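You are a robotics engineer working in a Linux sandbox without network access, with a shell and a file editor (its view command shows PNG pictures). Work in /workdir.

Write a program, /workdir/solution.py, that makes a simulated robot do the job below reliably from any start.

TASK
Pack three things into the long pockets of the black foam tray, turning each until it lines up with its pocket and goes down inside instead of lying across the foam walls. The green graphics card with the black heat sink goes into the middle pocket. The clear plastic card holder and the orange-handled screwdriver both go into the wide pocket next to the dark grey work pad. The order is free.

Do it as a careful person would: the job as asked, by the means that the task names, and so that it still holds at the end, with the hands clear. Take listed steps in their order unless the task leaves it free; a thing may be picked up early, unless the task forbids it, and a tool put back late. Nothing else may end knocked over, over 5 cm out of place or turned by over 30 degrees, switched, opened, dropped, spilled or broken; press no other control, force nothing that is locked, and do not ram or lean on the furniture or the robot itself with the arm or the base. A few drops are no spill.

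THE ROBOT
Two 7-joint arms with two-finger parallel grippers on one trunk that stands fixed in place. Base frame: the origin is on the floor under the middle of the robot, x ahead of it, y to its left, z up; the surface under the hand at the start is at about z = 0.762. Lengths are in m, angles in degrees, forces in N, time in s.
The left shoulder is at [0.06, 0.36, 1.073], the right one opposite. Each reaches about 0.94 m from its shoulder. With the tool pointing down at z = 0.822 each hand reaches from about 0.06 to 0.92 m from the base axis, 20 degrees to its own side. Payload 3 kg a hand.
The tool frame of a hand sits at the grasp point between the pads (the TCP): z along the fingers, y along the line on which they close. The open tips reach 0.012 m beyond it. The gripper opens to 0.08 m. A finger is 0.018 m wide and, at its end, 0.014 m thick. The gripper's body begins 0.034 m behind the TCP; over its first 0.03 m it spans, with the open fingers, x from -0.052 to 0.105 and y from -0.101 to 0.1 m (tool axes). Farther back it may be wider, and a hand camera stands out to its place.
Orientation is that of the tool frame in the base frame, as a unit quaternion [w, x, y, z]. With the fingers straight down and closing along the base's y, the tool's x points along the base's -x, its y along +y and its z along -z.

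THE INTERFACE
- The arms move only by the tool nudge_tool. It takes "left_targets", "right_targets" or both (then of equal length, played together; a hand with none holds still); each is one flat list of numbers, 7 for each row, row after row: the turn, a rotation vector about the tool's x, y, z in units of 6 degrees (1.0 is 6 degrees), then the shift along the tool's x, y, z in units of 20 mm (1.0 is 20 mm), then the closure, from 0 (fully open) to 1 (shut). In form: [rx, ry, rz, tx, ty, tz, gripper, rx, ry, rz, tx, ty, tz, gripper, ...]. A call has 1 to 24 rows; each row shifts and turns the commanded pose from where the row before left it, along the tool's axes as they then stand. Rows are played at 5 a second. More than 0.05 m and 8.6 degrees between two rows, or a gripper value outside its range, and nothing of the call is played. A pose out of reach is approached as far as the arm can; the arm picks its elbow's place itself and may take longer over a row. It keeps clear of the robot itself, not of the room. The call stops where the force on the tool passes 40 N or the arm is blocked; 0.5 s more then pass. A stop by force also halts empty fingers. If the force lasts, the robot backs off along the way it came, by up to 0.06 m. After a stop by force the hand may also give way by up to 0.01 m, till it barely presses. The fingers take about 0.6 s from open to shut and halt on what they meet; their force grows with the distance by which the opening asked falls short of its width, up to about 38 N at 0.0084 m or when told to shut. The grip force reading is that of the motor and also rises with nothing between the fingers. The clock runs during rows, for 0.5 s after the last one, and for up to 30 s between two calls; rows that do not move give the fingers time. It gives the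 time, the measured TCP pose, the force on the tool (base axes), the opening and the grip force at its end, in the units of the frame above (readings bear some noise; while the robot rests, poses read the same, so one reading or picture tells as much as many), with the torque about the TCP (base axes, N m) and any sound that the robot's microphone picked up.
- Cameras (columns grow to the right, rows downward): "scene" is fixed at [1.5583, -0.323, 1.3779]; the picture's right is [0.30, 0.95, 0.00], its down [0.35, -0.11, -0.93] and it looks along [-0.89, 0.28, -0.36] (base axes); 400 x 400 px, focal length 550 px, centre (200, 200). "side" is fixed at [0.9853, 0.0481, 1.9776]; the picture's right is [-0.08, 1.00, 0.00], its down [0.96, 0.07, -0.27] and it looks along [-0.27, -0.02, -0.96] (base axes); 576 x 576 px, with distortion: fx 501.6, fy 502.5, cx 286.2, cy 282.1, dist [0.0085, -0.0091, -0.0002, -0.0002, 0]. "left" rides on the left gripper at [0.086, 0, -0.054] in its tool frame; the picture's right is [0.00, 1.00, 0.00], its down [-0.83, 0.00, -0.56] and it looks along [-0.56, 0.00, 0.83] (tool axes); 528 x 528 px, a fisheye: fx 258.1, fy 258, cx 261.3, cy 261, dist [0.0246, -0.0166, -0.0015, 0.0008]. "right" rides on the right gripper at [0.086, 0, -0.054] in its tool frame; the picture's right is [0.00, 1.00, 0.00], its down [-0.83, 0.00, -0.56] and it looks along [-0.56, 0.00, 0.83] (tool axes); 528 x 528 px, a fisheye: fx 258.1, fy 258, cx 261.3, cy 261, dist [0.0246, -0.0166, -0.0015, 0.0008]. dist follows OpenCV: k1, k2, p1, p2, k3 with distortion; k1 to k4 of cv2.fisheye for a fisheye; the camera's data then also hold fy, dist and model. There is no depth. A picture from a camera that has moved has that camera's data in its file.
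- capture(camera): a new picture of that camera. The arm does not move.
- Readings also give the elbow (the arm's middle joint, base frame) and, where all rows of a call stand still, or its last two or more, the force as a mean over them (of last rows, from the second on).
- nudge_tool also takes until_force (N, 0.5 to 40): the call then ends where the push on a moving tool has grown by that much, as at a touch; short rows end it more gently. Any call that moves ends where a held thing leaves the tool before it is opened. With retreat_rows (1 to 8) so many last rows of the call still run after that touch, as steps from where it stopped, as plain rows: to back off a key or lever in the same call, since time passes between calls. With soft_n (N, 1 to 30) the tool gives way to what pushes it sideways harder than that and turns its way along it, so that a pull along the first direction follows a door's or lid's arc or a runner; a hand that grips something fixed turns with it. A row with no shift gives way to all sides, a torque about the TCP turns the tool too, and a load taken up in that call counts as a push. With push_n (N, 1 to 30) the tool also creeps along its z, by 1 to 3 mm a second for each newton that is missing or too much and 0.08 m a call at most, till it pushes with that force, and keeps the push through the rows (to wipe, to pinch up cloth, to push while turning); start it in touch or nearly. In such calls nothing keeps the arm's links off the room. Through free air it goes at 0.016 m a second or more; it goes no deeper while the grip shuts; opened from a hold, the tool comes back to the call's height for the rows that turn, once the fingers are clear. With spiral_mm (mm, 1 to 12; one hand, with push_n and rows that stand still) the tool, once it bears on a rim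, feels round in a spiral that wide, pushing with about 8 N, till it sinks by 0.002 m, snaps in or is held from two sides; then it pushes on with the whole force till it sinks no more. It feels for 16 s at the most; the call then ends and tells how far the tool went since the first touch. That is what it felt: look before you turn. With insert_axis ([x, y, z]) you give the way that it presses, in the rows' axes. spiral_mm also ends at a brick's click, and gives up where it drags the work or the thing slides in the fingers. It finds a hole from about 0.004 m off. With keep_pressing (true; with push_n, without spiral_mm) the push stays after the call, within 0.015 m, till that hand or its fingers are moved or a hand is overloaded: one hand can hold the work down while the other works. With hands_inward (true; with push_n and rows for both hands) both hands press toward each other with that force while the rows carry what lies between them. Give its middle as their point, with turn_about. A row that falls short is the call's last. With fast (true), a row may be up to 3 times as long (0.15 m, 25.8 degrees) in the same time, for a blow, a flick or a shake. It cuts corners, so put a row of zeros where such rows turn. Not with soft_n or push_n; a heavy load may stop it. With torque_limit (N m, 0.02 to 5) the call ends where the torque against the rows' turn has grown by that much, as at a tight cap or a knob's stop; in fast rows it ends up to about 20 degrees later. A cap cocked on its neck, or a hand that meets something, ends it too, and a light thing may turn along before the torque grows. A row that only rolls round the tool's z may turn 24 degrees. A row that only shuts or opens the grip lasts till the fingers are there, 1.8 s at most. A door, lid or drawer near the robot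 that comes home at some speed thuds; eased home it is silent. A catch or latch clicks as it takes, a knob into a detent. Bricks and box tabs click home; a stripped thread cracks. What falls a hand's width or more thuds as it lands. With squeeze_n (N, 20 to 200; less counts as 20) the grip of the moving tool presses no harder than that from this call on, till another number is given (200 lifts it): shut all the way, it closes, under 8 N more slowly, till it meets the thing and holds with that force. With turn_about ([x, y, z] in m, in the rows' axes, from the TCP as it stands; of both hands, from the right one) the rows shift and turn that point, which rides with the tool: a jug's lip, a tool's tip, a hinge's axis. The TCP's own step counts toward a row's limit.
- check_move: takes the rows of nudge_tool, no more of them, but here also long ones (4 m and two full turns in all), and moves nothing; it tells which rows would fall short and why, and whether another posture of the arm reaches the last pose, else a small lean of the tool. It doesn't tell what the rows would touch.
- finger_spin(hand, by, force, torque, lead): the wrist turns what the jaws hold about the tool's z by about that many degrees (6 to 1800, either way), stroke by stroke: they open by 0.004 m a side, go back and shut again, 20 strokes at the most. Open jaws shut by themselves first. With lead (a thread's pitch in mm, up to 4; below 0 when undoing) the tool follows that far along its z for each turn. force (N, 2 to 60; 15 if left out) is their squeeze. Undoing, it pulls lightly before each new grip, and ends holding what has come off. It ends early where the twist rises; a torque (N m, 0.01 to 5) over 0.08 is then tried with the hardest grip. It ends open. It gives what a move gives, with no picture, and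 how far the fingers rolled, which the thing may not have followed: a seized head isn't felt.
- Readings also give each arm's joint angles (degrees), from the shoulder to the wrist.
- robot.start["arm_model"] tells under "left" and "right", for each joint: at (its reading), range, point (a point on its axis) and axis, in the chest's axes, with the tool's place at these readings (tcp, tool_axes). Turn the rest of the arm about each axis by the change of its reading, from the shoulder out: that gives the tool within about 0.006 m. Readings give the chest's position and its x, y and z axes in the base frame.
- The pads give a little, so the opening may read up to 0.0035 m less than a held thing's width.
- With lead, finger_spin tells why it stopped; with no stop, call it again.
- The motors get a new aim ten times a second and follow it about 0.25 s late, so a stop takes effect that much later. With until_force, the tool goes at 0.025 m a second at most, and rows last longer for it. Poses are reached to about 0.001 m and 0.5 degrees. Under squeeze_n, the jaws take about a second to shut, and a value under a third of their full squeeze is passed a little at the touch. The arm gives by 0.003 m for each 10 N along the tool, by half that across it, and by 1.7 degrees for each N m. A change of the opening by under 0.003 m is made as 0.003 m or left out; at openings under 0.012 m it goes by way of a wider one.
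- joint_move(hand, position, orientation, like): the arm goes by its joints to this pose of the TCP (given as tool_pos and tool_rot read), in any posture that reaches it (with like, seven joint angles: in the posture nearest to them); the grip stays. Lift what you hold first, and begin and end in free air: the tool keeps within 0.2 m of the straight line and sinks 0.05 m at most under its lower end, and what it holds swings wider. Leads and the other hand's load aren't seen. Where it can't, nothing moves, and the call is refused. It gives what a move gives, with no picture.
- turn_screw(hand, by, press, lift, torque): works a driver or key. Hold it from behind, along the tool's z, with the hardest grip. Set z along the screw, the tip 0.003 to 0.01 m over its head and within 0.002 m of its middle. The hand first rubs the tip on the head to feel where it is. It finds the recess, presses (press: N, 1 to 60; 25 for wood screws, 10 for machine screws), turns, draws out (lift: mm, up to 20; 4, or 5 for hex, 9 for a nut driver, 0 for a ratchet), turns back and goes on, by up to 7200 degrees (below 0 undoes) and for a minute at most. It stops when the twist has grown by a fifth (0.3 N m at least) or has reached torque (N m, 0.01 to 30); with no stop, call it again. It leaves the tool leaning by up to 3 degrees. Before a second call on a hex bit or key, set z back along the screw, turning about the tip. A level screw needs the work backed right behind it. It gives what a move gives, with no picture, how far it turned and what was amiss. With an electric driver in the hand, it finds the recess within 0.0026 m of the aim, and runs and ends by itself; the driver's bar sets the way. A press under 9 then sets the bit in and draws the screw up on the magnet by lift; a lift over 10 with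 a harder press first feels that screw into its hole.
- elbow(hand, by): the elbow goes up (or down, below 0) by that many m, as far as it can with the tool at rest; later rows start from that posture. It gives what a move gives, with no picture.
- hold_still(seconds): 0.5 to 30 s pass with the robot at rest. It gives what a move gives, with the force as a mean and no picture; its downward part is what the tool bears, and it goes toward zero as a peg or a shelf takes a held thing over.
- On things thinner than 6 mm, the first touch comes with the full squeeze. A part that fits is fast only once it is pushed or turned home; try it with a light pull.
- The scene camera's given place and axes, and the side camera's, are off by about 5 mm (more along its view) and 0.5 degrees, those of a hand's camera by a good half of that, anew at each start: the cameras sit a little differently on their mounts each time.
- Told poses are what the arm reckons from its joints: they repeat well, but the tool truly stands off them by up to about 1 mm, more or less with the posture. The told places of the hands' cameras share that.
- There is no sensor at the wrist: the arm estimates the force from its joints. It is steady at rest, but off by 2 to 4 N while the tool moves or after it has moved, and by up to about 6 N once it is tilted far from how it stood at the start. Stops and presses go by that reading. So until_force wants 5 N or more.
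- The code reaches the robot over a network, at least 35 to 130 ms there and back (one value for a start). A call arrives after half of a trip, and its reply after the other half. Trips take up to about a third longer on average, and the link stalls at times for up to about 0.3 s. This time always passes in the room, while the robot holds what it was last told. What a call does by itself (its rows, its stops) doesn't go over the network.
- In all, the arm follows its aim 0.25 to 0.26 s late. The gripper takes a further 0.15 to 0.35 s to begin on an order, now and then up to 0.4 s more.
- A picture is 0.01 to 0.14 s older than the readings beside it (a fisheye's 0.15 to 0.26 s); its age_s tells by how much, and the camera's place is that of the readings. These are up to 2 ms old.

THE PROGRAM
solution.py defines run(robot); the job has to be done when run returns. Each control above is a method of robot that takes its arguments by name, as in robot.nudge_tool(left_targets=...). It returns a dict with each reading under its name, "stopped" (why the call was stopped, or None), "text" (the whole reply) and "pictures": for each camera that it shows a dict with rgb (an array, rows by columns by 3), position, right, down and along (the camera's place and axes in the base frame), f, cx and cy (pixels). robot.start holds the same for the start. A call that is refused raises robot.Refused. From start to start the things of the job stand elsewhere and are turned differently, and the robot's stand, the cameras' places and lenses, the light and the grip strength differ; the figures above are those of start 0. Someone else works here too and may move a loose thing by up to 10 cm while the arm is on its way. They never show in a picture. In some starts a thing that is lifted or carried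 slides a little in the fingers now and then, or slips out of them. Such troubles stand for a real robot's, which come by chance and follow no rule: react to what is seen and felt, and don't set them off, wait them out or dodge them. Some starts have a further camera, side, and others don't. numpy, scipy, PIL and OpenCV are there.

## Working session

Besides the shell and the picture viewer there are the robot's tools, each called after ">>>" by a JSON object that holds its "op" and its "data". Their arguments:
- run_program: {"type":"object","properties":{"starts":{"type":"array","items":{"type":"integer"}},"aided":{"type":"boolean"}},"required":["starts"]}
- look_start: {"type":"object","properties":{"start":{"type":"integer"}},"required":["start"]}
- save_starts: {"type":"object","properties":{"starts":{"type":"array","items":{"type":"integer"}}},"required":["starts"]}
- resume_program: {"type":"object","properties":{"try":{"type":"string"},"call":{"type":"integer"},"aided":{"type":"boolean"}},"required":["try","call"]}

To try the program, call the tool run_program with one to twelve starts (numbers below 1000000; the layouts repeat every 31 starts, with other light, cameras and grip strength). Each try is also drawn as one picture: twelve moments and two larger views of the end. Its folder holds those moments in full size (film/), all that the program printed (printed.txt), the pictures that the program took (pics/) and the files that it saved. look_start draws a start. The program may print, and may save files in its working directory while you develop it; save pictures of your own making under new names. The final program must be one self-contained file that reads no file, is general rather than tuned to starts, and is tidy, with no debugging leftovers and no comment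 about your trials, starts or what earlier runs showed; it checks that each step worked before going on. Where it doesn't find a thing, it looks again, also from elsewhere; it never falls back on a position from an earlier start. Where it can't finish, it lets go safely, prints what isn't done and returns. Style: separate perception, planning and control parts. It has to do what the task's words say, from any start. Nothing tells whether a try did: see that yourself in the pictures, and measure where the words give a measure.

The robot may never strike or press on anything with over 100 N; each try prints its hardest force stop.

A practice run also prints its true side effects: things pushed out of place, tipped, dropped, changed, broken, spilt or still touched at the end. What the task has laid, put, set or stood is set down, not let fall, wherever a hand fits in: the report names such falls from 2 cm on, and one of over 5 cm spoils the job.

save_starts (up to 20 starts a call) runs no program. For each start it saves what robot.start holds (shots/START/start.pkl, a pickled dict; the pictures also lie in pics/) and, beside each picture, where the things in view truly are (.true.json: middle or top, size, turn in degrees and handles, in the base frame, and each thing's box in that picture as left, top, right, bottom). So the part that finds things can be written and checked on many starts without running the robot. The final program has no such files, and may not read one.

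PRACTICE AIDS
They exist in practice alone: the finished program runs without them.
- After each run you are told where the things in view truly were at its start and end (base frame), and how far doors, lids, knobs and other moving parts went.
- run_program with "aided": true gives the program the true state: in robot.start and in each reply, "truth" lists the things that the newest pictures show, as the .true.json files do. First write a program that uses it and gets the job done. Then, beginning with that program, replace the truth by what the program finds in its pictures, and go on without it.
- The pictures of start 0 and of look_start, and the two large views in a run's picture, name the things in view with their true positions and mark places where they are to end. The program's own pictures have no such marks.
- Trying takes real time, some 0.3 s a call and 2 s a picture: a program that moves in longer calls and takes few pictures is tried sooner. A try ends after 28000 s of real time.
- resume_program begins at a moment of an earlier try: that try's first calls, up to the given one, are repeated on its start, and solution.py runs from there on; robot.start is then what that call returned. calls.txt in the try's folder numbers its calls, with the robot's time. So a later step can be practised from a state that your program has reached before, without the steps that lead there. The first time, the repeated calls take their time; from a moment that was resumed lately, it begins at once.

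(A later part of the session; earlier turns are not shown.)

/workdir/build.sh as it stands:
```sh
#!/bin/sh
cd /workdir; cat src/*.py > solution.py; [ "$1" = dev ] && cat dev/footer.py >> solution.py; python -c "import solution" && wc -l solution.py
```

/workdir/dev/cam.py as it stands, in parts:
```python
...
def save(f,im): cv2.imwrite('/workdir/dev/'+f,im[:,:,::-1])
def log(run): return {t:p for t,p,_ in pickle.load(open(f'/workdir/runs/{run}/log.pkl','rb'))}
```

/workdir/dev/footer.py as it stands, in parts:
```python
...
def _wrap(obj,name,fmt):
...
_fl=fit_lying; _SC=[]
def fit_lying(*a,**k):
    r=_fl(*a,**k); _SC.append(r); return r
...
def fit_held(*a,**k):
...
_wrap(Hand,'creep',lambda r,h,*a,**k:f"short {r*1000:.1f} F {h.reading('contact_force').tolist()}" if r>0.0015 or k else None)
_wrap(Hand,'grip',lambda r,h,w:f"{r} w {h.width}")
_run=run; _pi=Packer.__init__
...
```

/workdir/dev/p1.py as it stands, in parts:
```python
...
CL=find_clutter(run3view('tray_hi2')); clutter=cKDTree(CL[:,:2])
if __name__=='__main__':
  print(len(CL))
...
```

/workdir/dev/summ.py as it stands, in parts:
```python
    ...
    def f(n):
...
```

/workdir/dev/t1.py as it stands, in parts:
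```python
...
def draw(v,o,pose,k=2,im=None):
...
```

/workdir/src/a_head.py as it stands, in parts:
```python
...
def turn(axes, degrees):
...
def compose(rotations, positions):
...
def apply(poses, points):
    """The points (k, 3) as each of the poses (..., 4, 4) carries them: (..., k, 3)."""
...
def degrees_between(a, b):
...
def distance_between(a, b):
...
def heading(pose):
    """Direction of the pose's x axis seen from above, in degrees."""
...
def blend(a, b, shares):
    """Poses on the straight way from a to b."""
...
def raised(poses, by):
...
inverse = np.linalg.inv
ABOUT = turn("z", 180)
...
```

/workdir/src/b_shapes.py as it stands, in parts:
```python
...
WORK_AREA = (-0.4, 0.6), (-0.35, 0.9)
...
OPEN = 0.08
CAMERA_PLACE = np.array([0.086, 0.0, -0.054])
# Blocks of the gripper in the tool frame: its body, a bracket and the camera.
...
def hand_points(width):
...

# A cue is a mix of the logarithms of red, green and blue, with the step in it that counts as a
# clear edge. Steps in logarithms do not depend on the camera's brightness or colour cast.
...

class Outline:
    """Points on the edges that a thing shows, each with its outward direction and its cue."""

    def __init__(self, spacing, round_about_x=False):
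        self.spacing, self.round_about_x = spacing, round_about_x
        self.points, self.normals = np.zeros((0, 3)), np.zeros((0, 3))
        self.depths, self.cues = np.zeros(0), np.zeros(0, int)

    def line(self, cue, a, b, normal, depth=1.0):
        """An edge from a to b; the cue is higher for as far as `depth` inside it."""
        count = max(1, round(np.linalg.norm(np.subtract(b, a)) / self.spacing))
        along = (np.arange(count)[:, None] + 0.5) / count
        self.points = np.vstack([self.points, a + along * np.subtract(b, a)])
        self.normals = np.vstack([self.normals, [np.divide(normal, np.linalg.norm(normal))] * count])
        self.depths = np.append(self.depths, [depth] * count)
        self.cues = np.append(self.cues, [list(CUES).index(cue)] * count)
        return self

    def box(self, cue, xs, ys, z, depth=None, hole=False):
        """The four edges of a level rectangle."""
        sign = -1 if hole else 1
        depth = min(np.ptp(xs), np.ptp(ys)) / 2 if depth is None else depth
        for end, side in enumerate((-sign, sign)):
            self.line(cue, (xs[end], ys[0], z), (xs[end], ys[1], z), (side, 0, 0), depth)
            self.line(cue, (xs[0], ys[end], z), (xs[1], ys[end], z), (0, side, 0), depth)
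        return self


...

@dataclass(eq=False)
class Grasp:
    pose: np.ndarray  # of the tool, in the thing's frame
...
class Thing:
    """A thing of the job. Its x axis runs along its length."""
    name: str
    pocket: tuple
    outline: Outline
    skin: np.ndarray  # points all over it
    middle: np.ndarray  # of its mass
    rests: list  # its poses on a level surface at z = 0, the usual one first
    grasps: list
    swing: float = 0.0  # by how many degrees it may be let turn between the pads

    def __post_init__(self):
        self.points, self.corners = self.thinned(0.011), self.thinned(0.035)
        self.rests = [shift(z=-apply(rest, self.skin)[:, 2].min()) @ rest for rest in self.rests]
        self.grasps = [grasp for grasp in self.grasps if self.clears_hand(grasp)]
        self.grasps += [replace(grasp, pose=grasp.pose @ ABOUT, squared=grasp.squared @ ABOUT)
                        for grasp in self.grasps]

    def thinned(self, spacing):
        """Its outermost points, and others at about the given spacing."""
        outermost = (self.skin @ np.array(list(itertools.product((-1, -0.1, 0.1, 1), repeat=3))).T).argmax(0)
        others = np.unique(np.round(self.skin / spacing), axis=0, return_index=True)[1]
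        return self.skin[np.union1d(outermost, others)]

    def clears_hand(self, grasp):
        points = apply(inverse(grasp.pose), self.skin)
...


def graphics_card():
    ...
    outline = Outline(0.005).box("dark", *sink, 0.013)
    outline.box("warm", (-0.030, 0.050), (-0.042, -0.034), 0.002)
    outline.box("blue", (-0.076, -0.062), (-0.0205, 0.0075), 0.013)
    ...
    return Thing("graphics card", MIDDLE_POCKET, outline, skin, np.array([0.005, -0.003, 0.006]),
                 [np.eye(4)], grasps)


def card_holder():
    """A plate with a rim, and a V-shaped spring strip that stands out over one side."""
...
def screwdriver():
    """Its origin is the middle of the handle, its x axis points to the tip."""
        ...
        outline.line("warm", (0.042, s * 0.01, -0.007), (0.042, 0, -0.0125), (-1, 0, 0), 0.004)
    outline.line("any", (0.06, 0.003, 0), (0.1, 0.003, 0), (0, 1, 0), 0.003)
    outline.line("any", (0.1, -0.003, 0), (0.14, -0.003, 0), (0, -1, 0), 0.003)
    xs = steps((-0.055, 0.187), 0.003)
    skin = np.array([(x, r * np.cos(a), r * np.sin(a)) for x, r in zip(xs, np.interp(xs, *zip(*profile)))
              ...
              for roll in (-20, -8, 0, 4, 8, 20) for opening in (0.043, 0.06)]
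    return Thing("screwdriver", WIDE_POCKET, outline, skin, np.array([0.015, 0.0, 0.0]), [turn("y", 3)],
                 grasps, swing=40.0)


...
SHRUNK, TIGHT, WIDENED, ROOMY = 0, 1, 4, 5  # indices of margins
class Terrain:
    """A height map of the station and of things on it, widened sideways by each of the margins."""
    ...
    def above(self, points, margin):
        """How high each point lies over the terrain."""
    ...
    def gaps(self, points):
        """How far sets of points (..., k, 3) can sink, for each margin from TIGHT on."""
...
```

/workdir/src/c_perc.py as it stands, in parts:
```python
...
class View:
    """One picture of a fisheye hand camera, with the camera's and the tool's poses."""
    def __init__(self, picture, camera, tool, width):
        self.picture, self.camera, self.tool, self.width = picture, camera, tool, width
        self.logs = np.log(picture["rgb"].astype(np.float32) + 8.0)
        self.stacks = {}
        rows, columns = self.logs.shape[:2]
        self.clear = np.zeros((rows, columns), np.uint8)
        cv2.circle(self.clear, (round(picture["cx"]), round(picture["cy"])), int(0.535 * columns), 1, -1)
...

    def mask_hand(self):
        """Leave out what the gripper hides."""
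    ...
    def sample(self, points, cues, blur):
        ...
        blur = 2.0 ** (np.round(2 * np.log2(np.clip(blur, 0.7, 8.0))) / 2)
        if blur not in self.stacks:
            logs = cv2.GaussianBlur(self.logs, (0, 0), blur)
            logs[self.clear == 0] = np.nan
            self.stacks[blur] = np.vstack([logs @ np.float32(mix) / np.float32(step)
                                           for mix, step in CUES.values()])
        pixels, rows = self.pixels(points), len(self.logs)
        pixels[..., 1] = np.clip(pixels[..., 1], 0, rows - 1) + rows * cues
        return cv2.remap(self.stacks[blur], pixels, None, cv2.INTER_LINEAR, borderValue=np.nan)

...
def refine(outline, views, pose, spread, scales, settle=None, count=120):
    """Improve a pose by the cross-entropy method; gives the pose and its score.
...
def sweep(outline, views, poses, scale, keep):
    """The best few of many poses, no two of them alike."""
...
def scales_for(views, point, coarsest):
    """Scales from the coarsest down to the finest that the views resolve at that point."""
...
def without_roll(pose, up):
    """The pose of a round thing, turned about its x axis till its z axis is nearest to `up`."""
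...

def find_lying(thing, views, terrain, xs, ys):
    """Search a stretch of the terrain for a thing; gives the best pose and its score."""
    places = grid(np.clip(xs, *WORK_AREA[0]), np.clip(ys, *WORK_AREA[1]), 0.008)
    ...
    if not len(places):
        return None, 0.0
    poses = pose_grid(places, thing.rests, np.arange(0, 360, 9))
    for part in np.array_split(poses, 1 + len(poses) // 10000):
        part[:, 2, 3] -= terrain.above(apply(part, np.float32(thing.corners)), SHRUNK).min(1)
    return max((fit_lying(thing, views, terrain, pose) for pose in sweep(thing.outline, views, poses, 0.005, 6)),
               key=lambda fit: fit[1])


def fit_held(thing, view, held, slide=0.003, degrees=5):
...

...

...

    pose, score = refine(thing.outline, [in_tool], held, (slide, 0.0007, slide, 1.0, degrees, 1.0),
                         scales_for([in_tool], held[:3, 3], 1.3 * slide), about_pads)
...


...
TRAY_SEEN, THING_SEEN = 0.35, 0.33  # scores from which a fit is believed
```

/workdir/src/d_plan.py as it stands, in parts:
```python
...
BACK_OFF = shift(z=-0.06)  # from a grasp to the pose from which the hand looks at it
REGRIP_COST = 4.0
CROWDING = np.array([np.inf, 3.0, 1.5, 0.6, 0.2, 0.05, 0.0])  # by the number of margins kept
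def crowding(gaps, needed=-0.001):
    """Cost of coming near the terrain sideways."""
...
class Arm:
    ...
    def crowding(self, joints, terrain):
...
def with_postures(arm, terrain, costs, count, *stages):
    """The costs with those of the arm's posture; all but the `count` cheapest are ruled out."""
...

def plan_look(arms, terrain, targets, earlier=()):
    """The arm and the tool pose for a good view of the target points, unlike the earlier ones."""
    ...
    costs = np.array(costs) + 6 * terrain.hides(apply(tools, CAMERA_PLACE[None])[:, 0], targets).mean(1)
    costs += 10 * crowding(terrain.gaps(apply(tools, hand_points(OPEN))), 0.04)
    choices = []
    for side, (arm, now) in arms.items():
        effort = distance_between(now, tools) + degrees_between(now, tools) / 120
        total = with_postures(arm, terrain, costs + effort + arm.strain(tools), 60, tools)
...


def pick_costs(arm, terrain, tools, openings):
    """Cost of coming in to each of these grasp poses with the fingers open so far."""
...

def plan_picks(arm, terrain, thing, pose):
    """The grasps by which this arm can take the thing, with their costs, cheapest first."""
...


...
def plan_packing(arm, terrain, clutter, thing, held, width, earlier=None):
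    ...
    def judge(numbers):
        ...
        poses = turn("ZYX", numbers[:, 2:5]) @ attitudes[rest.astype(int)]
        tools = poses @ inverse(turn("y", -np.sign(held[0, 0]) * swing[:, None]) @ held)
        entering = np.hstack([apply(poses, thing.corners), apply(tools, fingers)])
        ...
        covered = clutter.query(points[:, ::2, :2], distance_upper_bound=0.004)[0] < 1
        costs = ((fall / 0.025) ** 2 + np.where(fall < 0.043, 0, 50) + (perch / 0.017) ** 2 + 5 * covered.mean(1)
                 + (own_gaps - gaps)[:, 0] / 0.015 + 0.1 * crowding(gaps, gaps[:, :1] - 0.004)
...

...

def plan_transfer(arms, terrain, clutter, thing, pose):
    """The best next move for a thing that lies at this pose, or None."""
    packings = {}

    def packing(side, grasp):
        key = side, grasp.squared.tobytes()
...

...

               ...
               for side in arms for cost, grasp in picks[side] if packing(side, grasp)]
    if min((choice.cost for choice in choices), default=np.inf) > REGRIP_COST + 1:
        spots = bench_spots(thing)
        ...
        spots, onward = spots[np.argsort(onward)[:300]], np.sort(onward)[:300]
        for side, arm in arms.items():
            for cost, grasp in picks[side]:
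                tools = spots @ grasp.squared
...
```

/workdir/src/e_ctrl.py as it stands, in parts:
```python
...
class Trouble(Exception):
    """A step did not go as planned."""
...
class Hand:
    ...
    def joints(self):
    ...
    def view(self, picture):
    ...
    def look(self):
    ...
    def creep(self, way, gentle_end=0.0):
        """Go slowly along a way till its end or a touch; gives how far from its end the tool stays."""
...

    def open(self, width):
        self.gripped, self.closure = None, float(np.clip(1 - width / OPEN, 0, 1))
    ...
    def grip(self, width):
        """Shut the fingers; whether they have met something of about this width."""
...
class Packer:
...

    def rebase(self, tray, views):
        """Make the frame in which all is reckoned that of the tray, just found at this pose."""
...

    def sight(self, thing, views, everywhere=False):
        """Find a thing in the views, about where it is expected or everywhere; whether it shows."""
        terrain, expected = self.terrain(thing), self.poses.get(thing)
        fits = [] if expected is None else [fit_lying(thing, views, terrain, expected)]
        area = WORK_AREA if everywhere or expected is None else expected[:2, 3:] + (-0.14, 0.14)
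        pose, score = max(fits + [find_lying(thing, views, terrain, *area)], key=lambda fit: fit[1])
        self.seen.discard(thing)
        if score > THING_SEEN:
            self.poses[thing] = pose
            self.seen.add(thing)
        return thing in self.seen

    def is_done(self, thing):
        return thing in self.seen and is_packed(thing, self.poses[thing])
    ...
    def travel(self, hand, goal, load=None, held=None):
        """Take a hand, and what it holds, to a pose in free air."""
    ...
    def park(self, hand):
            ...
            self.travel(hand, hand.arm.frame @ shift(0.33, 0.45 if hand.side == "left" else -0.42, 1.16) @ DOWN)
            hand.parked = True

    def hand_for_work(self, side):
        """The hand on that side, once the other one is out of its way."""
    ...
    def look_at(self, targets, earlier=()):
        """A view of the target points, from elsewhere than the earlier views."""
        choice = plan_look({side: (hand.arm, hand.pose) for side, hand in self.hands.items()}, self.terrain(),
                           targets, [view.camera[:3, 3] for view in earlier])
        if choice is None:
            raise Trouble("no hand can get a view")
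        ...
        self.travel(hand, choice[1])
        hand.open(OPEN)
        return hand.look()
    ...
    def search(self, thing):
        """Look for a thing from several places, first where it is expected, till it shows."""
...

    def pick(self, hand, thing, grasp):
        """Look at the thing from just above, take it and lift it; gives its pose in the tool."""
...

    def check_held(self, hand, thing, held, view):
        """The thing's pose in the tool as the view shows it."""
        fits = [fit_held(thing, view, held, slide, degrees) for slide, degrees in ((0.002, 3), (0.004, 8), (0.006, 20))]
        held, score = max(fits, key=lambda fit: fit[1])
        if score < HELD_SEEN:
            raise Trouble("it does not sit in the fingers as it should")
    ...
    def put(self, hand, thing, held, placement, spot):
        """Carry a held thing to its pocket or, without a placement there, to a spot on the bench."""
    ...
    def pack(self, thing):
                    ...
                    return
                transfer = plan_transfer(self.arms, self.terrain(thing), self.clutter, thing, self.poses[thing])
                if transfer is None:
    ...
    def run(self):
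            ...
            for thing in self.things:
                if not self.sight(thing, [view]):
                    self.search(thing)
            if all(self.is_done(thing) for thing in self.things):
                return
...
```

View /workdir/runs/006_start1/film.png

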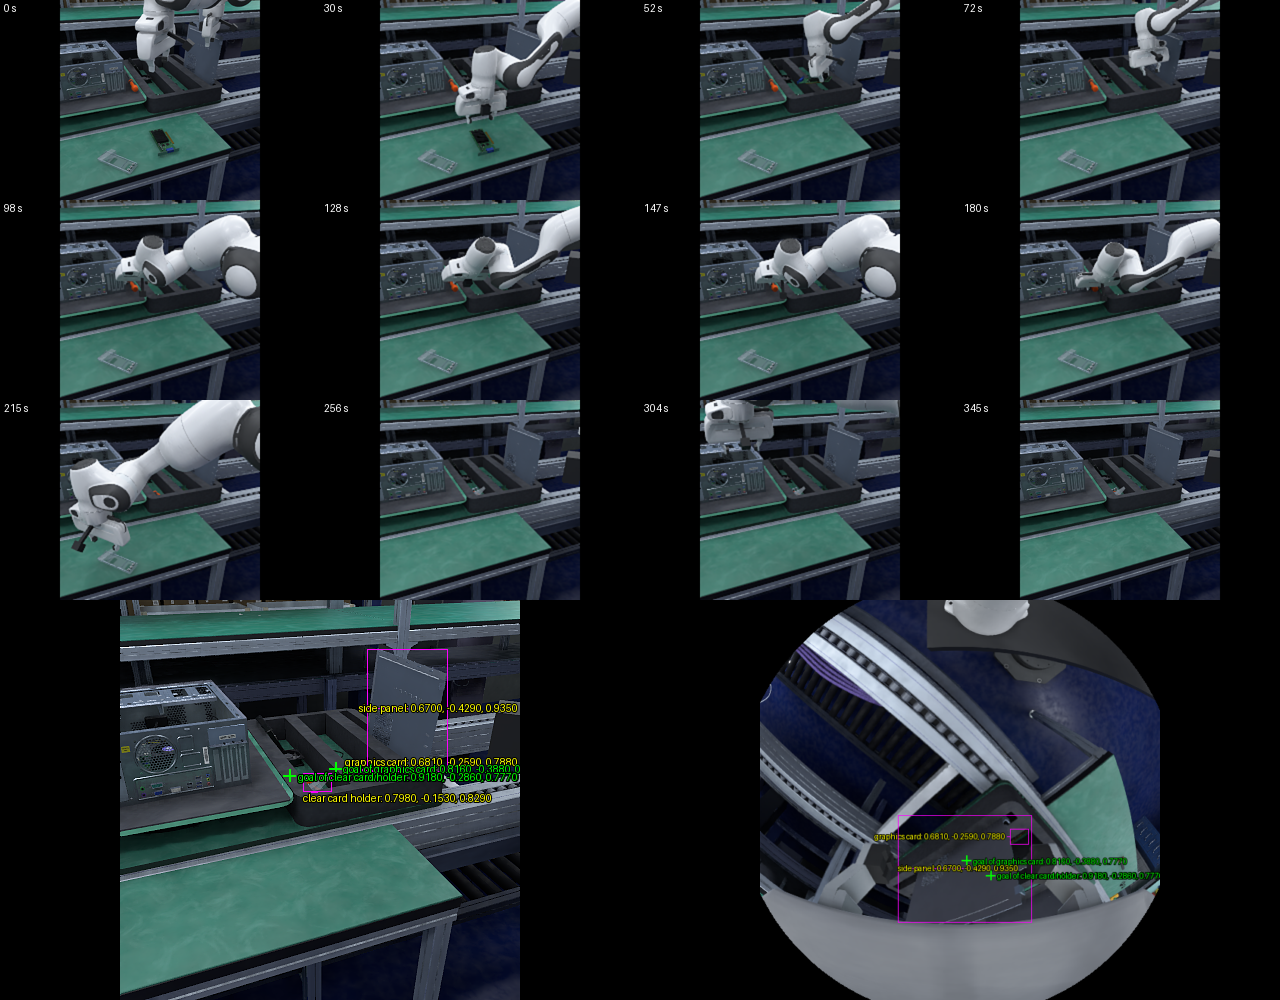

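```bash
cd /workdir/dev; cat > lg.py <<'E'
from t1 import *
import cam,glob
np.set_printoptions(precision=2,suppress=True,linewidth=170)
TH={t.name:t for t in (graphics_card(),screwdriver(),card_holder())}
def load(n): return pickle.load(open(glob.glob(f'/workdir/runs/{int(n):03d}_*/log.pkl')[0],'rb'))
def V(e): return View(e['picture'],e['camera'],e['tool'],e['width']).mask_hand()
def desc(p): return f"{(p[:3,3]*1000).round(1)} ypr{Rotation.from_matrix(p[:3,:3]).as_euler('ZYX',degrees=True).round(1)}"
def err(a,b):
    d=inverse(b)@a; return np.r_[d[:3,3]*1000,np.degrees(Rotation.from_matrix(d[:3,:3]).as_rotvec())]
def show(e,k=1.5,mark=True,fits=None,crop=None):
    v=V(e); im=cv2.resize(e['picture']['rgb'],None,fx=k,fy=k,interpolation=cv2.INTER_CUBIC)
    if fits is None:
        fits=[(n,f[0]) for n,f in e.get('fits',{}).items() if f[0] is not None]
        if 'held' in e: fits.append((e['held'][0],e['tool']@e['held'][1]))
    if mark:
        for n,p in fits: im=draw(v,TH[n].outline,p,k,im)
    return im[:int(440*k)]
def sheet(ims,cols=3):
    while len(ims)%cols: ims.append(ims[0]*0)
    cam.save('m.png',np.vstack([np.hstack(ims[i:i+cols]) for i in range(0,len(ims),cols)]))
if __name__=='__main__':
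    ims=[]
    for a in sys.argv[1:]:
        r,ids=a.split(':'); L=load(r)
        for i in ids.split(','):
            im=show(L[int(i.rstrip('n'))],1.25,not i.endswith('n')); cv2.putText(im,f'{r}:{i}',(5,20),0,.6,(255,255,0),1); ims.append(im)
    sheet(ims,min(3,len(ims)))
E
python lg.py 6:3,6,7,9,13,14,15,17,20; python - <<'E'
import pickle
L=pickle.load(open('/workdir/runs/006_start1/log.pkl','rb'))
print(L[3]['truth'])
E
```

```text
[{'name': 'graphics card', 'centre': [0.655, 0.129, 0.829], 'size': [0.015, 0.156, 0.085], 'yaw': -28.0, 'tilt': 90, 'foot_top_z': [0.82, 0.837]}, {'name': 'foam tray cable pocket', 'top': [0.816, -0.388, 0.777], 'size': [0.106, 0.537], 'yaw': -135.0}, {'name': 'cross screwdriver', 'centre': [0.94, -0.128, 0.871], 'size': [0.242, 0.032, 0.028], 'yaw': -47.0, 'tilt': 2, 'foot_top_z': [0.852, 0.89]}, {'name': 'foam tray screw pocket', 'top': [0.918, -0.286, 0.777], 'size': [0.097, 0.537], 'yaw': -135.0}, {'name': 'clear card holder', 'centre': [0.748, 0.312, 0.784], 'size': [0.074, 0.14, 0.044], 'yaw': 86.0, 'tilt': 0, 'foot_top_z': [0.762, 0.806]}, {'name': 'card slot cover', 'centre': [0.965, 0.019, 0.921], 'size': [0.016, 0.015, 0.092], 'yaw': -132.0, 'tilt': 0, 'foot_top_z': [0.875, 0.967]}, {'name': 'data plug', 'centre': [0.779, -0.294, 0.78], 'size': [0.014, 0.006, 0.018], 'yaw': 50.0, 'tilt': 90, 'foot_top_z': [0.777, 0.783]}, {'name': 'wide drive power plug', 'centre': [0.713, -0.306, 0.78], 'size': [0.022, 0.006, 0.018], 'yaw': 52.0, 'tilt': 90, 'foot_top_z': [0.777, 0.783]}, {'name': 'fan lead', 'centre': [0.914, -0.242, 0.778], 'corners': [[0.969, -0.287, 0.78], [0.847, -0.175, 0.78], [0.847, -0.175, 0.78], [0.937, -0.292, 0.778]], 'top_z': 0.78}, {'name': 'processor fan rotor', 'centre': [1.1, 0.016, 0.924], 'moves': 'turns',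 'axis': [0.0, 0.0, 1.0], 'pivot': [1.1, 0.016, 0.91], 'now': -0.0, 'shut_open': [0.0, 360.0]}]
```

View /workdir/dev/m.png

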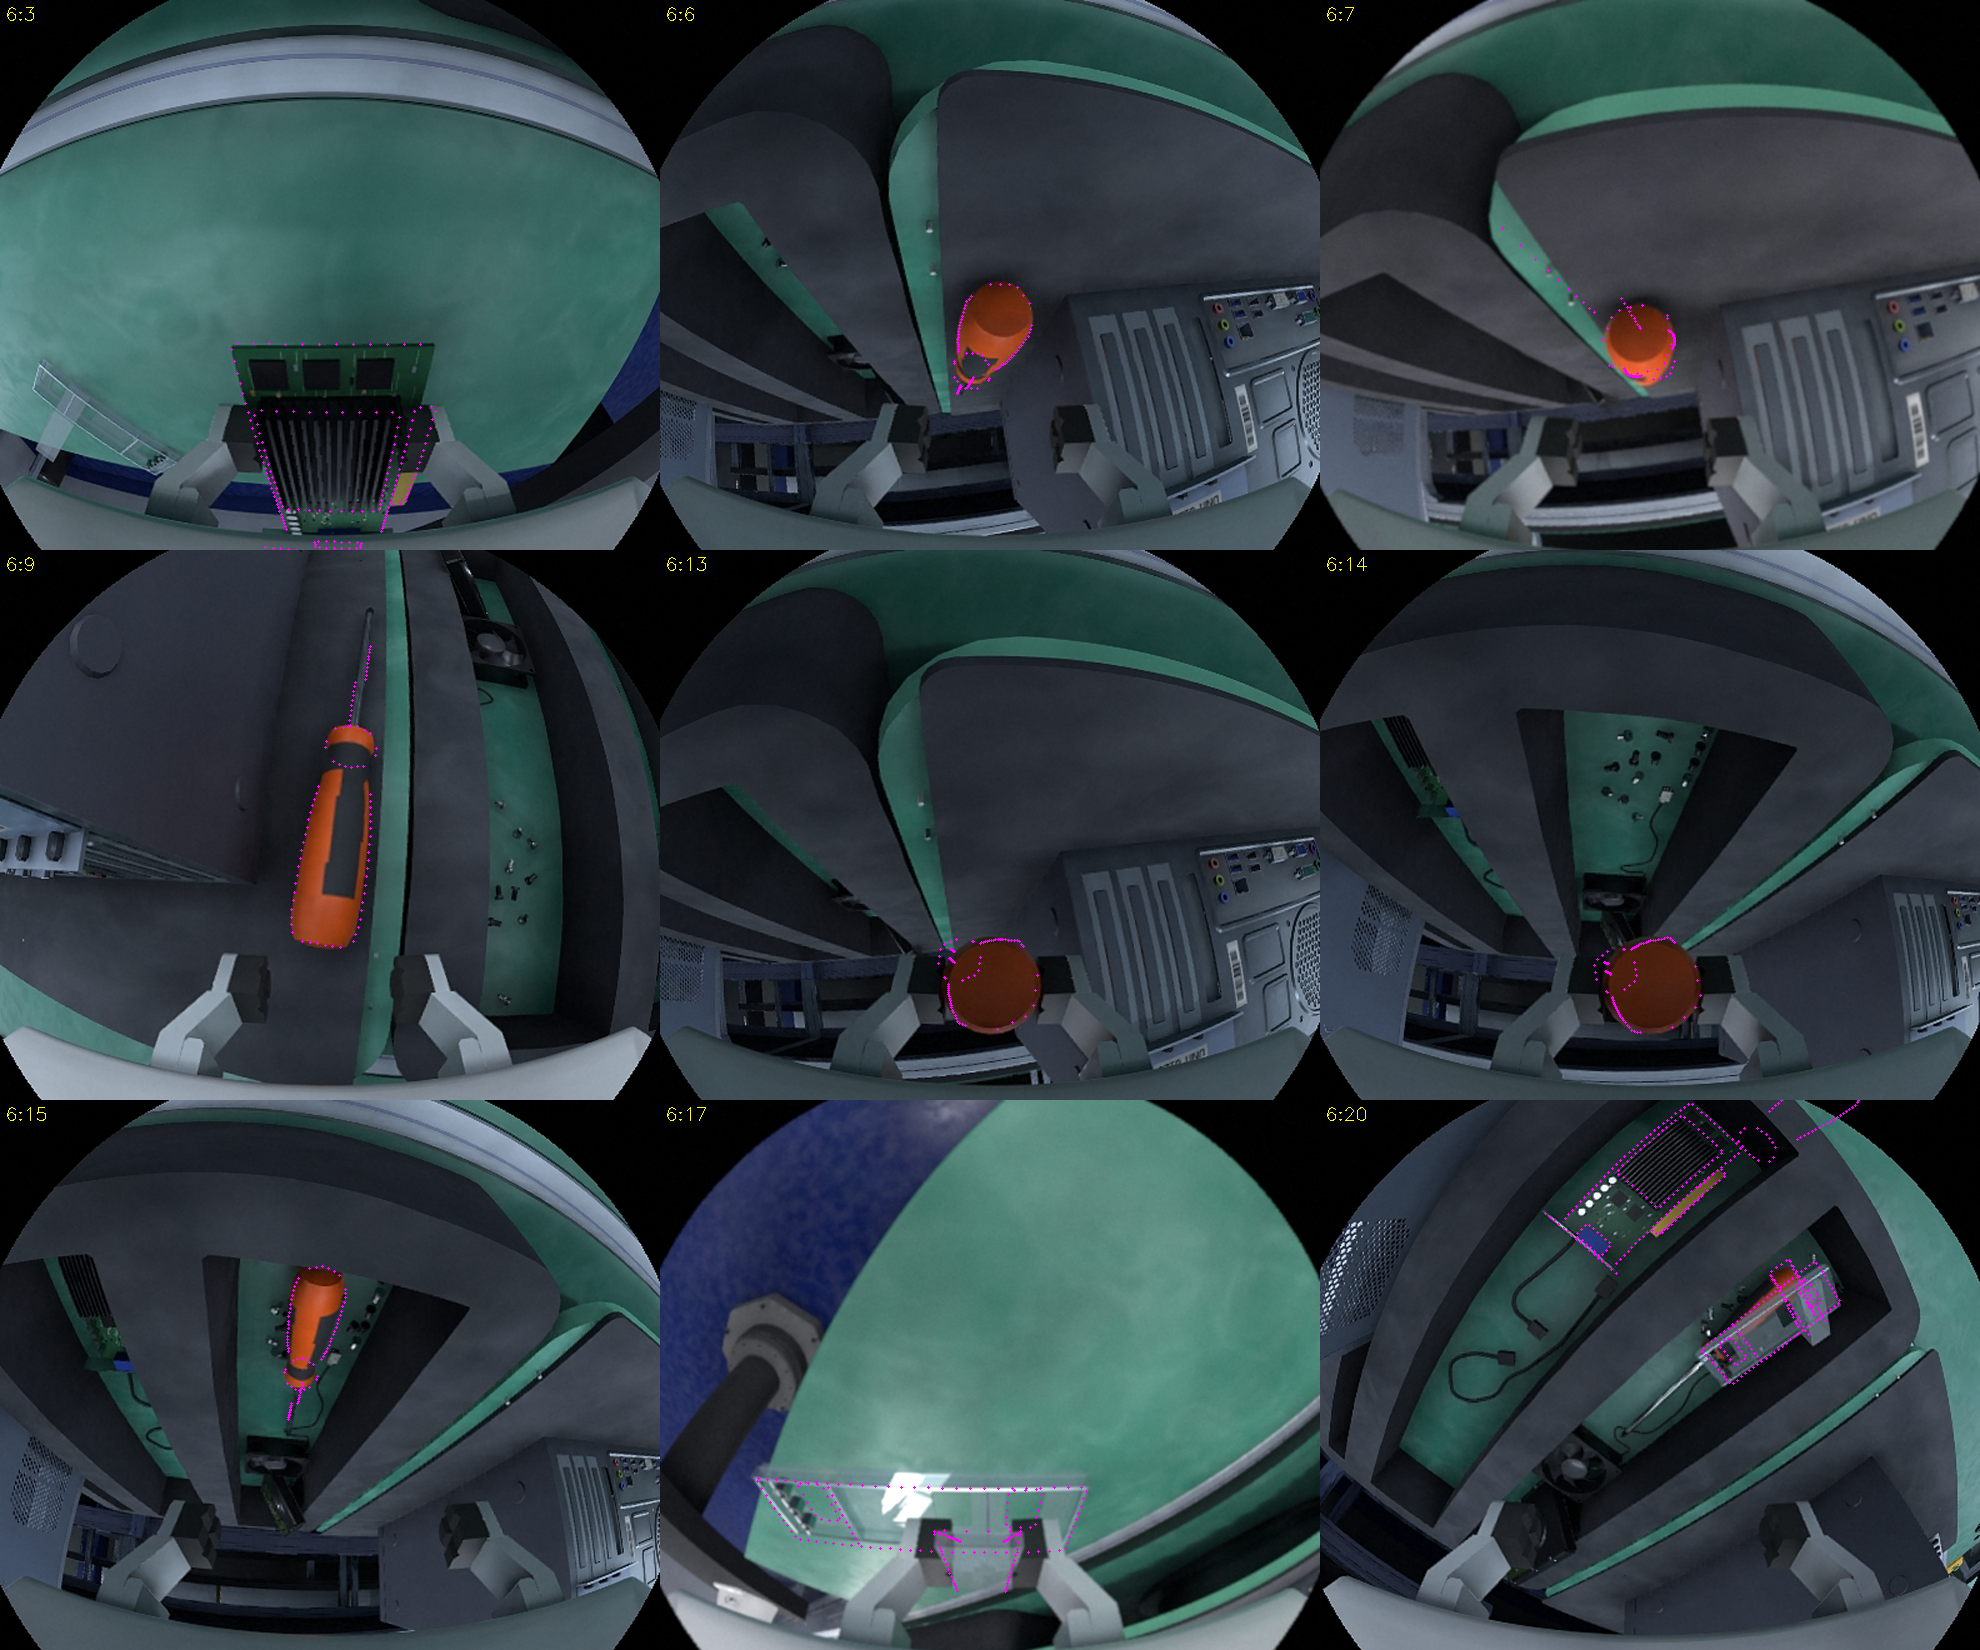

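```bash
cd /workdir; python - <<'E'
import re
def sub(f,*pairs):
    s=open(f).read()
    for a,b in pairs:
        assert a in s,(f,a)
        s=s.replace(a,b)
    open(f,'w').write(s)
def between(f,a,b,new):
    s=open(f).read(); i=s.index(a); j=s.index(b,i); open(f,'w').write(s[:i]+new+s[j:])
open('dev/ed.py','w').write('''def sub(f,*pairs):
    f='/workdir/'+f; s=open(f).read()
    for a,b in pairs:
        assert a in s,(f,a)
        s=s.replace(a,b)
    open(f,'w').write(s)
def between(f,a,b,new):
    f='/workdir/'+f; s=open(f).read(); i=s.index(a); j=s.index(b,i); open(f,'w').write(s[:i]+new+s[j:])
''')
B,C,D,E='src/b_shapes.py','src/c_perc.py','src/d_plan.py','src/e_ctrl.py'
between(B,"# A cue is a mix","class Outline",'''# Cues are made of the logarithms of red, green and blue, so that steps in them do not depend on
# the camera's brightness or colour cast. A step of 1 is a clear edge.
CUES = {"pale": lambda r, g, b: r / 0.12,
        "dark": lambda r, g, b: -g / 0.3,
        "green": lambda r, g, b: (g - 0.8 * r - 0.2 * b) / 0.15,
        "foam": lambda r, g, b: (r - 0.5 * g) / 0.15,
        "gold": lambda r, g, b: (r - b) / 0.5,
        "blue": lambda r, g, b: (b - 0.4 * r - 0.6 * g) / 0.3,
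        "orange": lambda r, g, b: np.clip(np.minimum(r - g - 0.15, g - b) / 0.15, 0, 3),
        "any": lambda r, g, b: (r + 3 * g + b) / 1.0}


''')
sub(B,('outline.box("warm"','outline.box("gold"'),('"warm"','"orange"'),
('''    outline.line("any", (0.06, 0.003, 0), (0.1, 0.003, 0), (0, 1, 0), 0.003)
    outline.line("any", (0.1, -0.003, 0), (0.14, -0.003, 0), (0, -1, 0), 0.003)
''','''    for x, s in zip((0.06, 0.085, 0.11, 0.135, 0.16), itertools.cycle((-1, 1))):
        outline.line("any", (x, s * 0.003, 0), (x + 0.016, s * 0.003, 0), (0, s, 0), 0.003)
'''),
('''    swing: float = 0.0''','''    blind_side: float = 0.0  # cost of having the camera toward its +x end or, below 0, its -x end
    swing: float = 0.0'''),
('''        self.grasps += [replace(grasp, pose=grasp.pose @ ABOUT, squared=grasp.squared @ ABOUT)
                        for grasp in self.grasps]
''','''        self.grasps = [replace(grasp, pose=grasp.pose @ about, squared=grasp.squared @ about,
                               cost=grasp.cost + max(0, self.blind_side * np.sign((grasp.squared @ about)[0, 0])))
                       for grasp in self.grasps for about in (np.eye(4), ABOUT)]
'''),
("[np.eye(4)], grasps)\n\n\ndef card_holder","[np.eye(4)], grasps, blind_side=1.0)\n\n\ndef card_holder"),
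("[turn(\"y\", 3)],\n                 grasps, swing=40.0)","[turn(\"y\", 2.5)],\n                 grasps, blind_side=-8.0, swing=40.0)"))
sub(C,('''        self.logs = np.log(picture["rgb"].astype(np.float32) + 8.0)
        self.stacks = {}
        rows, columns = self.logs.shape[:2]
''','''        logs = np.log(picture["rgb"].astype(np.float32) + 8.0).transpose(2, 0, 1)
        self.cues, self.blurred = [cue(*logs) for cue in CUES.values()], {}
        rows, columns = logs.shape[1:]
'''),
('''        if blur not in self.stacks:
            logs = cv2.GaussianBlur(self.logs, (0, 0), blur)
            logs[self.clear == 0] = np.nan
            self.stacks[blur] = np.vstack([logs @ np.float32(mix) / np.float32(step)
                                           for mix, step in CUES.values()])
        pixels, rows = self.pixels(points), len(self.logs)
''','''        if blur not in self.blurred:
            self.blurred[blur] = np.vstack([np.where(self.clear, cv2.GaussianBlur(cue, (0, 0), blur), np.nan)
                                            for cue in self.cues])
        pixels, rows = self.pixels(points), len(self.clear)
'''),("cv2.remap(self.stacks[blur]","cv2.remap(self.blurred[blur]"))
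between(C,"def fit_lying","def find_lying",'''def fit_lying(thing, views, terrain, pose, tilt_spread=0.0, reach=0.006):
    """Fit a thing that lies on the terrain near the given pose; gives its pose and score."""
    def settle(poses, offsets):
        poses = raised(poses, offsets - terrain.above(apply(poses, thing.points), SHRUNK).min(1))
        heights = apply(poses, thing.middle[None])[:, 0, 2] - offsets
        return poses, 4 * np.minimum(heights - heights.min(), 0.03)

    spread = (reach, reach, 0.0005 + tilt_spread / 4000, tilt_spread, tilt_spread, 5)
    pose, score = refine(thing.outline, views, pose, spread, scales_for(views, pose[:3, 3], 0.7 * reach), settle)
    return without_roll(pose, np.array([0, 0, 1])) if thing.outline.round_about_x else pose, score


def level(thing, pose):
    """The resting pose that is nearest to the given one."""
    rest = max(thing.rests, key=lambda rest: rest[2, :3] @ pose[2, :3])
    return compose(turn("z", heading(pose @ inverse(rest)))[:3, :3] @ rest[:3, :3], pose[:3, 3])


def best_fit(thing, views, terrain, guesses):
    """The best fit from some guesses; the thing lies level unless a slant fits clearly better."""
    fits = sorted((fit_lying(thing, views, terrain, level(thing, guess)) for guess in guesses), key=lambda fit: -fit[1])
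    starts = [pose for pose, _ in fits[:2]] + [guess for guess in guesses if degrees_between(guess, level(thing, guess)) > 5]
    slanted = max((fit_lying(thing, views, terrain, pose, 9) for pose in starts), key=lambda fit: fit[1])
    return slanted if slanted[1] > fits[0][1] + 0.06 else fits[0]


''')
sub(C,('''def find_lying(thing, views, terrain, xs, ys):
    """Search a stretch of the terrain for a thing; gives the best pose and its score."""''','''def guess_lying(thing, views, terrain, xs, ys):
    """Search a stretch of the terrain for a thing; gives the likeliest poses, roughly."""'''),
("        return None, 0.0\n","        return []\n"),
('''    return max((fit_lying(thing, views, terrain, pose) for pose in sweep(thing.outline, views, poses, 0.005, 6)),
               key=lambda fit: fit[1])
''','''    return [pose.astype(float) for pose in sweep(thing.outline, views, poses, 0.005, 6)]
'''),("(slide, 0.0007, slide, 1.0, degrees, 1.0)","(slide, 0.0004, slide, 0.0, degrees, 0.0)"))
sub(D,("-np.sign(held[0, 0]) * swing","np.sign(held[0, 0]) * swing"),("(perch / 0.017) ** 2","(perch / 0.013) ** 2"),("REGRIP_COST = 4.0","REGRIP_COST = 3.0"),("> REGRIP_COST + 1:","> REGRIP_COST + 2:"),
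('''    costs += 10 * crowding(terrain.gaps(apply(tools, hand_points(OPEN))), 0.04)
''','''    rays = apply(inverse(tools), targets) - CAMERA_PLACE
    aslant = np.degrees(np.arccos(rays @ CAMERA_AXIS / np.linalg.norm(rays, axis=-1)))
    costs += 20 * ((aslant > 42) | (rays[..., 0] < -1.1 * rays[..., 2])).mean(1)
    costs += 10 * crowding(terrain.gaps(apply(tools, hand_points(OPEN))), 0.04)
'''))
sub(B,("CAMERA_PLACE = np.array([0.086, 0.0, -0.054])","CAMERA_PLACE, CAMERA_AXIS = np.array([0.086, 0.0, -0.054]), np.array([-0.562, 0.0, 0.827])"))
between(D,"def plan_picks","@dataclass\nclass Placement",'''def plan_picks(arm, now, terrain, thing, pose):
    """The grasps by which an arm, whose tool is at `now`, can take the thing; cheapest first."""
    tools = pose @ np.array([grasp.pose for grasp in thing.grasps])
    costs = pick_costs(arm, terrain, tools, np.array([grasp.opening for grasp in thing.grasps]))
    costs += np.minimum(1.5, 10 * distance_between(now, tools @ BACK_OFF) + degrees_between(now, tools) / 30)
    costs = with_postures(arm, terrain, costs + [grasp.cost for grasp in thing.grasps], 200, tools @ BACK_OFF, tools)
    return [(costs[i], thing.grasps[i]) for i in np.argsort(costs) if np.isfinite(costs[i])]


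''')
sub(D,('''def plan_transfer(arms, terrain, clutter, thing, pose):
    """The best next move for a thing that lies at this pose, or None."""
    packings = {}

''','''def plan_transfer(arms, tools_now, terrain, clutter, thing, pose, packings):
    """The best next move for a thing that lies at this pose, or None.

    packings: a store of the placements already worked out for it on this terrain."""
'''),("plan_picks(arm, terrain, thing, pose)","plan_picks(arm, tools_now[side], terrain, thing, pose)"),
("def plan_look(arms, terrain, targets, earlier=()):","def plan_look(arms, tools_now, terrain, targets, earlier=()):"),
('''    for side, (arm, now) in arms.items():
        effort = distance_between(now, tools) + degrees_between(now, tools) / 120''','''    for side, arm in arms.items():
        effort = distance_between(tools_now[side], tools) + degrees_between(tools_now[side], tools) / 150'''))
between(E,"    def sight(","    def is_done",'''    def sight(self, thing, views, everywhere=False):
        """Find a thing in the views, about where it is expected or everywhere; whether it shows."""
        terrain, expected = self.terrain(thing), self.poses.get(thing)
        area = WORK_AREA if everywhere or expected is None else expected[:2, 3:] + (-0.14, 0.14)
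        guesses = guess_lying(thing, views, terrain, *area) + ([] if expected is None else [expected])
        pose, score = best_fit(thing, views, terrain, guesses) if guesses else (None, 0)
        if score < THING_SEEN:
            return False
        self.poses[thing] = pose
        self.seen.add(thing)
        return True

''')
between(E,"    def pick(","    def check_held",'''    def close_in(self, thing):
        """Bring a hand just above the thing, for a grasp planned on a look from about there."""
        terrain, packings, looked_from = self.terrain(thing), {}, None
        for _ in range(5):
            transfer = plan_transfer(self.arms, self.tools(), terrain, self.clutter, thing, self.poses[thing], packings)
            self.seen.discard(thing)
            if transfer is None:
                raise Trouble("no hand can take it as it lies")
            hand, hover = self.hand_for_work(transfer.side), self.poses[thing] @ transfer.grasp.pose @ BACK_OFF
            self.travel(hand, hover)
            hand.open(transfer.grasp.opening)
            if looked_from is not None and distance_between(looked_from, hover) < 0.025 and degrees_between(looked_from, hover) < 17:
                return hand, transfer
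            if not self.sight(thing, [hand.look()]):
                raise Trouble("it is no longer where it was")
            looked_from = hand.pose
        raise Trouble("its place is not sure")

    def pick(self, hand, thing, grasp):
        """Go in, shut the fingers on the thing and lift it."""
        tool = self.poses[thing] @ grasp.pose
        short = hand.creep(blend(tool @ BACK_OFF, tool, np.linspace(0.1, 1, 12)), gentle_end=0.005)
        taken = short < 0.004 and hand.grip(grasp.width)
        if not taken:
            hand.open(grasp.opening)
        lifted = hand.creep(blend(hand.pose, tool @ BACK_OFF, np.linspace(0.1, 1, 10))) < 0.01
        if not taken:
            raise Trouble("the fingers have not got it")
        if not lifted:
            raise Trouble("it is caught on something")

''')
between(E,"                transfer = plan_transfer(self.arms, self.terrain","                hand.open(OPEN)",'''                hand, transfer = self.close_in(thing)
                spot = self.poses[thing] if transfer.spot is None else transfer.spot
                self.pick(hand, thing, transfer.grasp)
                self.put(hand, thing, inverse(transfer.grasp.squared), transfer.placement, spot)
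''')
sub(E,('''        fits = [fit_held(thing, view, held, slide, degrees) for slide, degrees in ((0.002, 3), (0.004, 8), (0.006, 20))]
        held, score = max(fits, key=lambda fit: fit[1])
''','''        fits = [fit_held(thing, view, held, slide, degrees) for slide, degrees in ((0.0006, 1), (0.003, 6), (0.006, 20))]
        held, score = max(fits, key=lambda fit: fit[1] + 0.05 * (fit is fits[0]))
'''),('''        choice = plan_look({side: (hand.arm, hand.pose) for side, hand in self.hands.items()}, self.terrain(),
                           targets, [view.camera[:3, 3] for view in earlier])
''','''        choice = plan_look(self.arms, self.tools(), self.terrain(), targets, [view.camera[:3, 3] for view in earlier])
'''),('''    def rebase(''','''    def tools(self):
        return {side: hand.pose for side, hand in self.hands.items()}

    def rebase('''),
('''                if not self.sight(thing, [view]):
                    self.search(thing)
''','''                self.sight(thing, [view])
'''),
('''            hand.parked = True
''','''            hand.raise_elbow()
            hand.parked = True
'''),('''    def open(self, width):''','''    def raise_elbow(self):
        """Undo the sideways drift of the elbow that long turns of the tool bring about."""
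        if abs(self.joints[2]) > np.radians(12):
            self.readings.update(self.robot.elbow(hand=self.side, by=0.2))

    def open(self, width):'''))
sub('dev/footer.py',("_wrap(Hand,'grip'","_wrap(Hand,'raise_elbow',lambda r,h:f\"{np.degrees(h.joints).round().tolist()}\")\n_wrap(Hand,'grip'"))
E
./build.sh dev; cd dev; cat > s1.py <<'E'
from lg import *
L=load(6); ter=Terrain()
th=TH['screwdriver']
for i in (0,6,8,9,15,20,21,22,28,33):
    v=V(L[i]); t0=time.time(); g=guess_lying(th,[v],ter,*WORK_AREA); p,sc=best_fit(th,[v],ter,g); print(i,desc(p),round(sc,2),round(time.time()-t0,1))
E
python s1.py
```

```text
1446 solution.py
0 [109.3 131.5 873.7] ypr[-3.2  2.5  0. ] 0.87 0.9
6 [108.3 131.3 873. ] ypr[-3.   2.5  0. ] 0.67 0.7
8 [108.  128.8 873.4] ypr[-5.6  2.5  0. ] 0.63 0.8
9 [109.2 132.9 873.8] ypr[-3.1  2.5 -0. ] 0.71 0.5
15 [ 480.2 -136.9  865.6] ypr[-112.6    2.5    0. ] 0.49 0.7
20 [593.3 311.6 858.7] ypr[-93.8   2.5   0. ] 0.47 0.8
21 [-43.4 255.2 859.7] ypr[-87.2   2.5   0. ] 0.48 0.6
22 [-40.1  58.8 870.1] ypr[-16.7   2.5   0. ] 0.46 0.6
28 [ 64.5 595.  914.3] ypr[52.3  2.5 -0. ] 0.45 0.6
33 [586.5 301.8 867.8] ypr[-100.     2.5    0. ] 0.47 0.8
```

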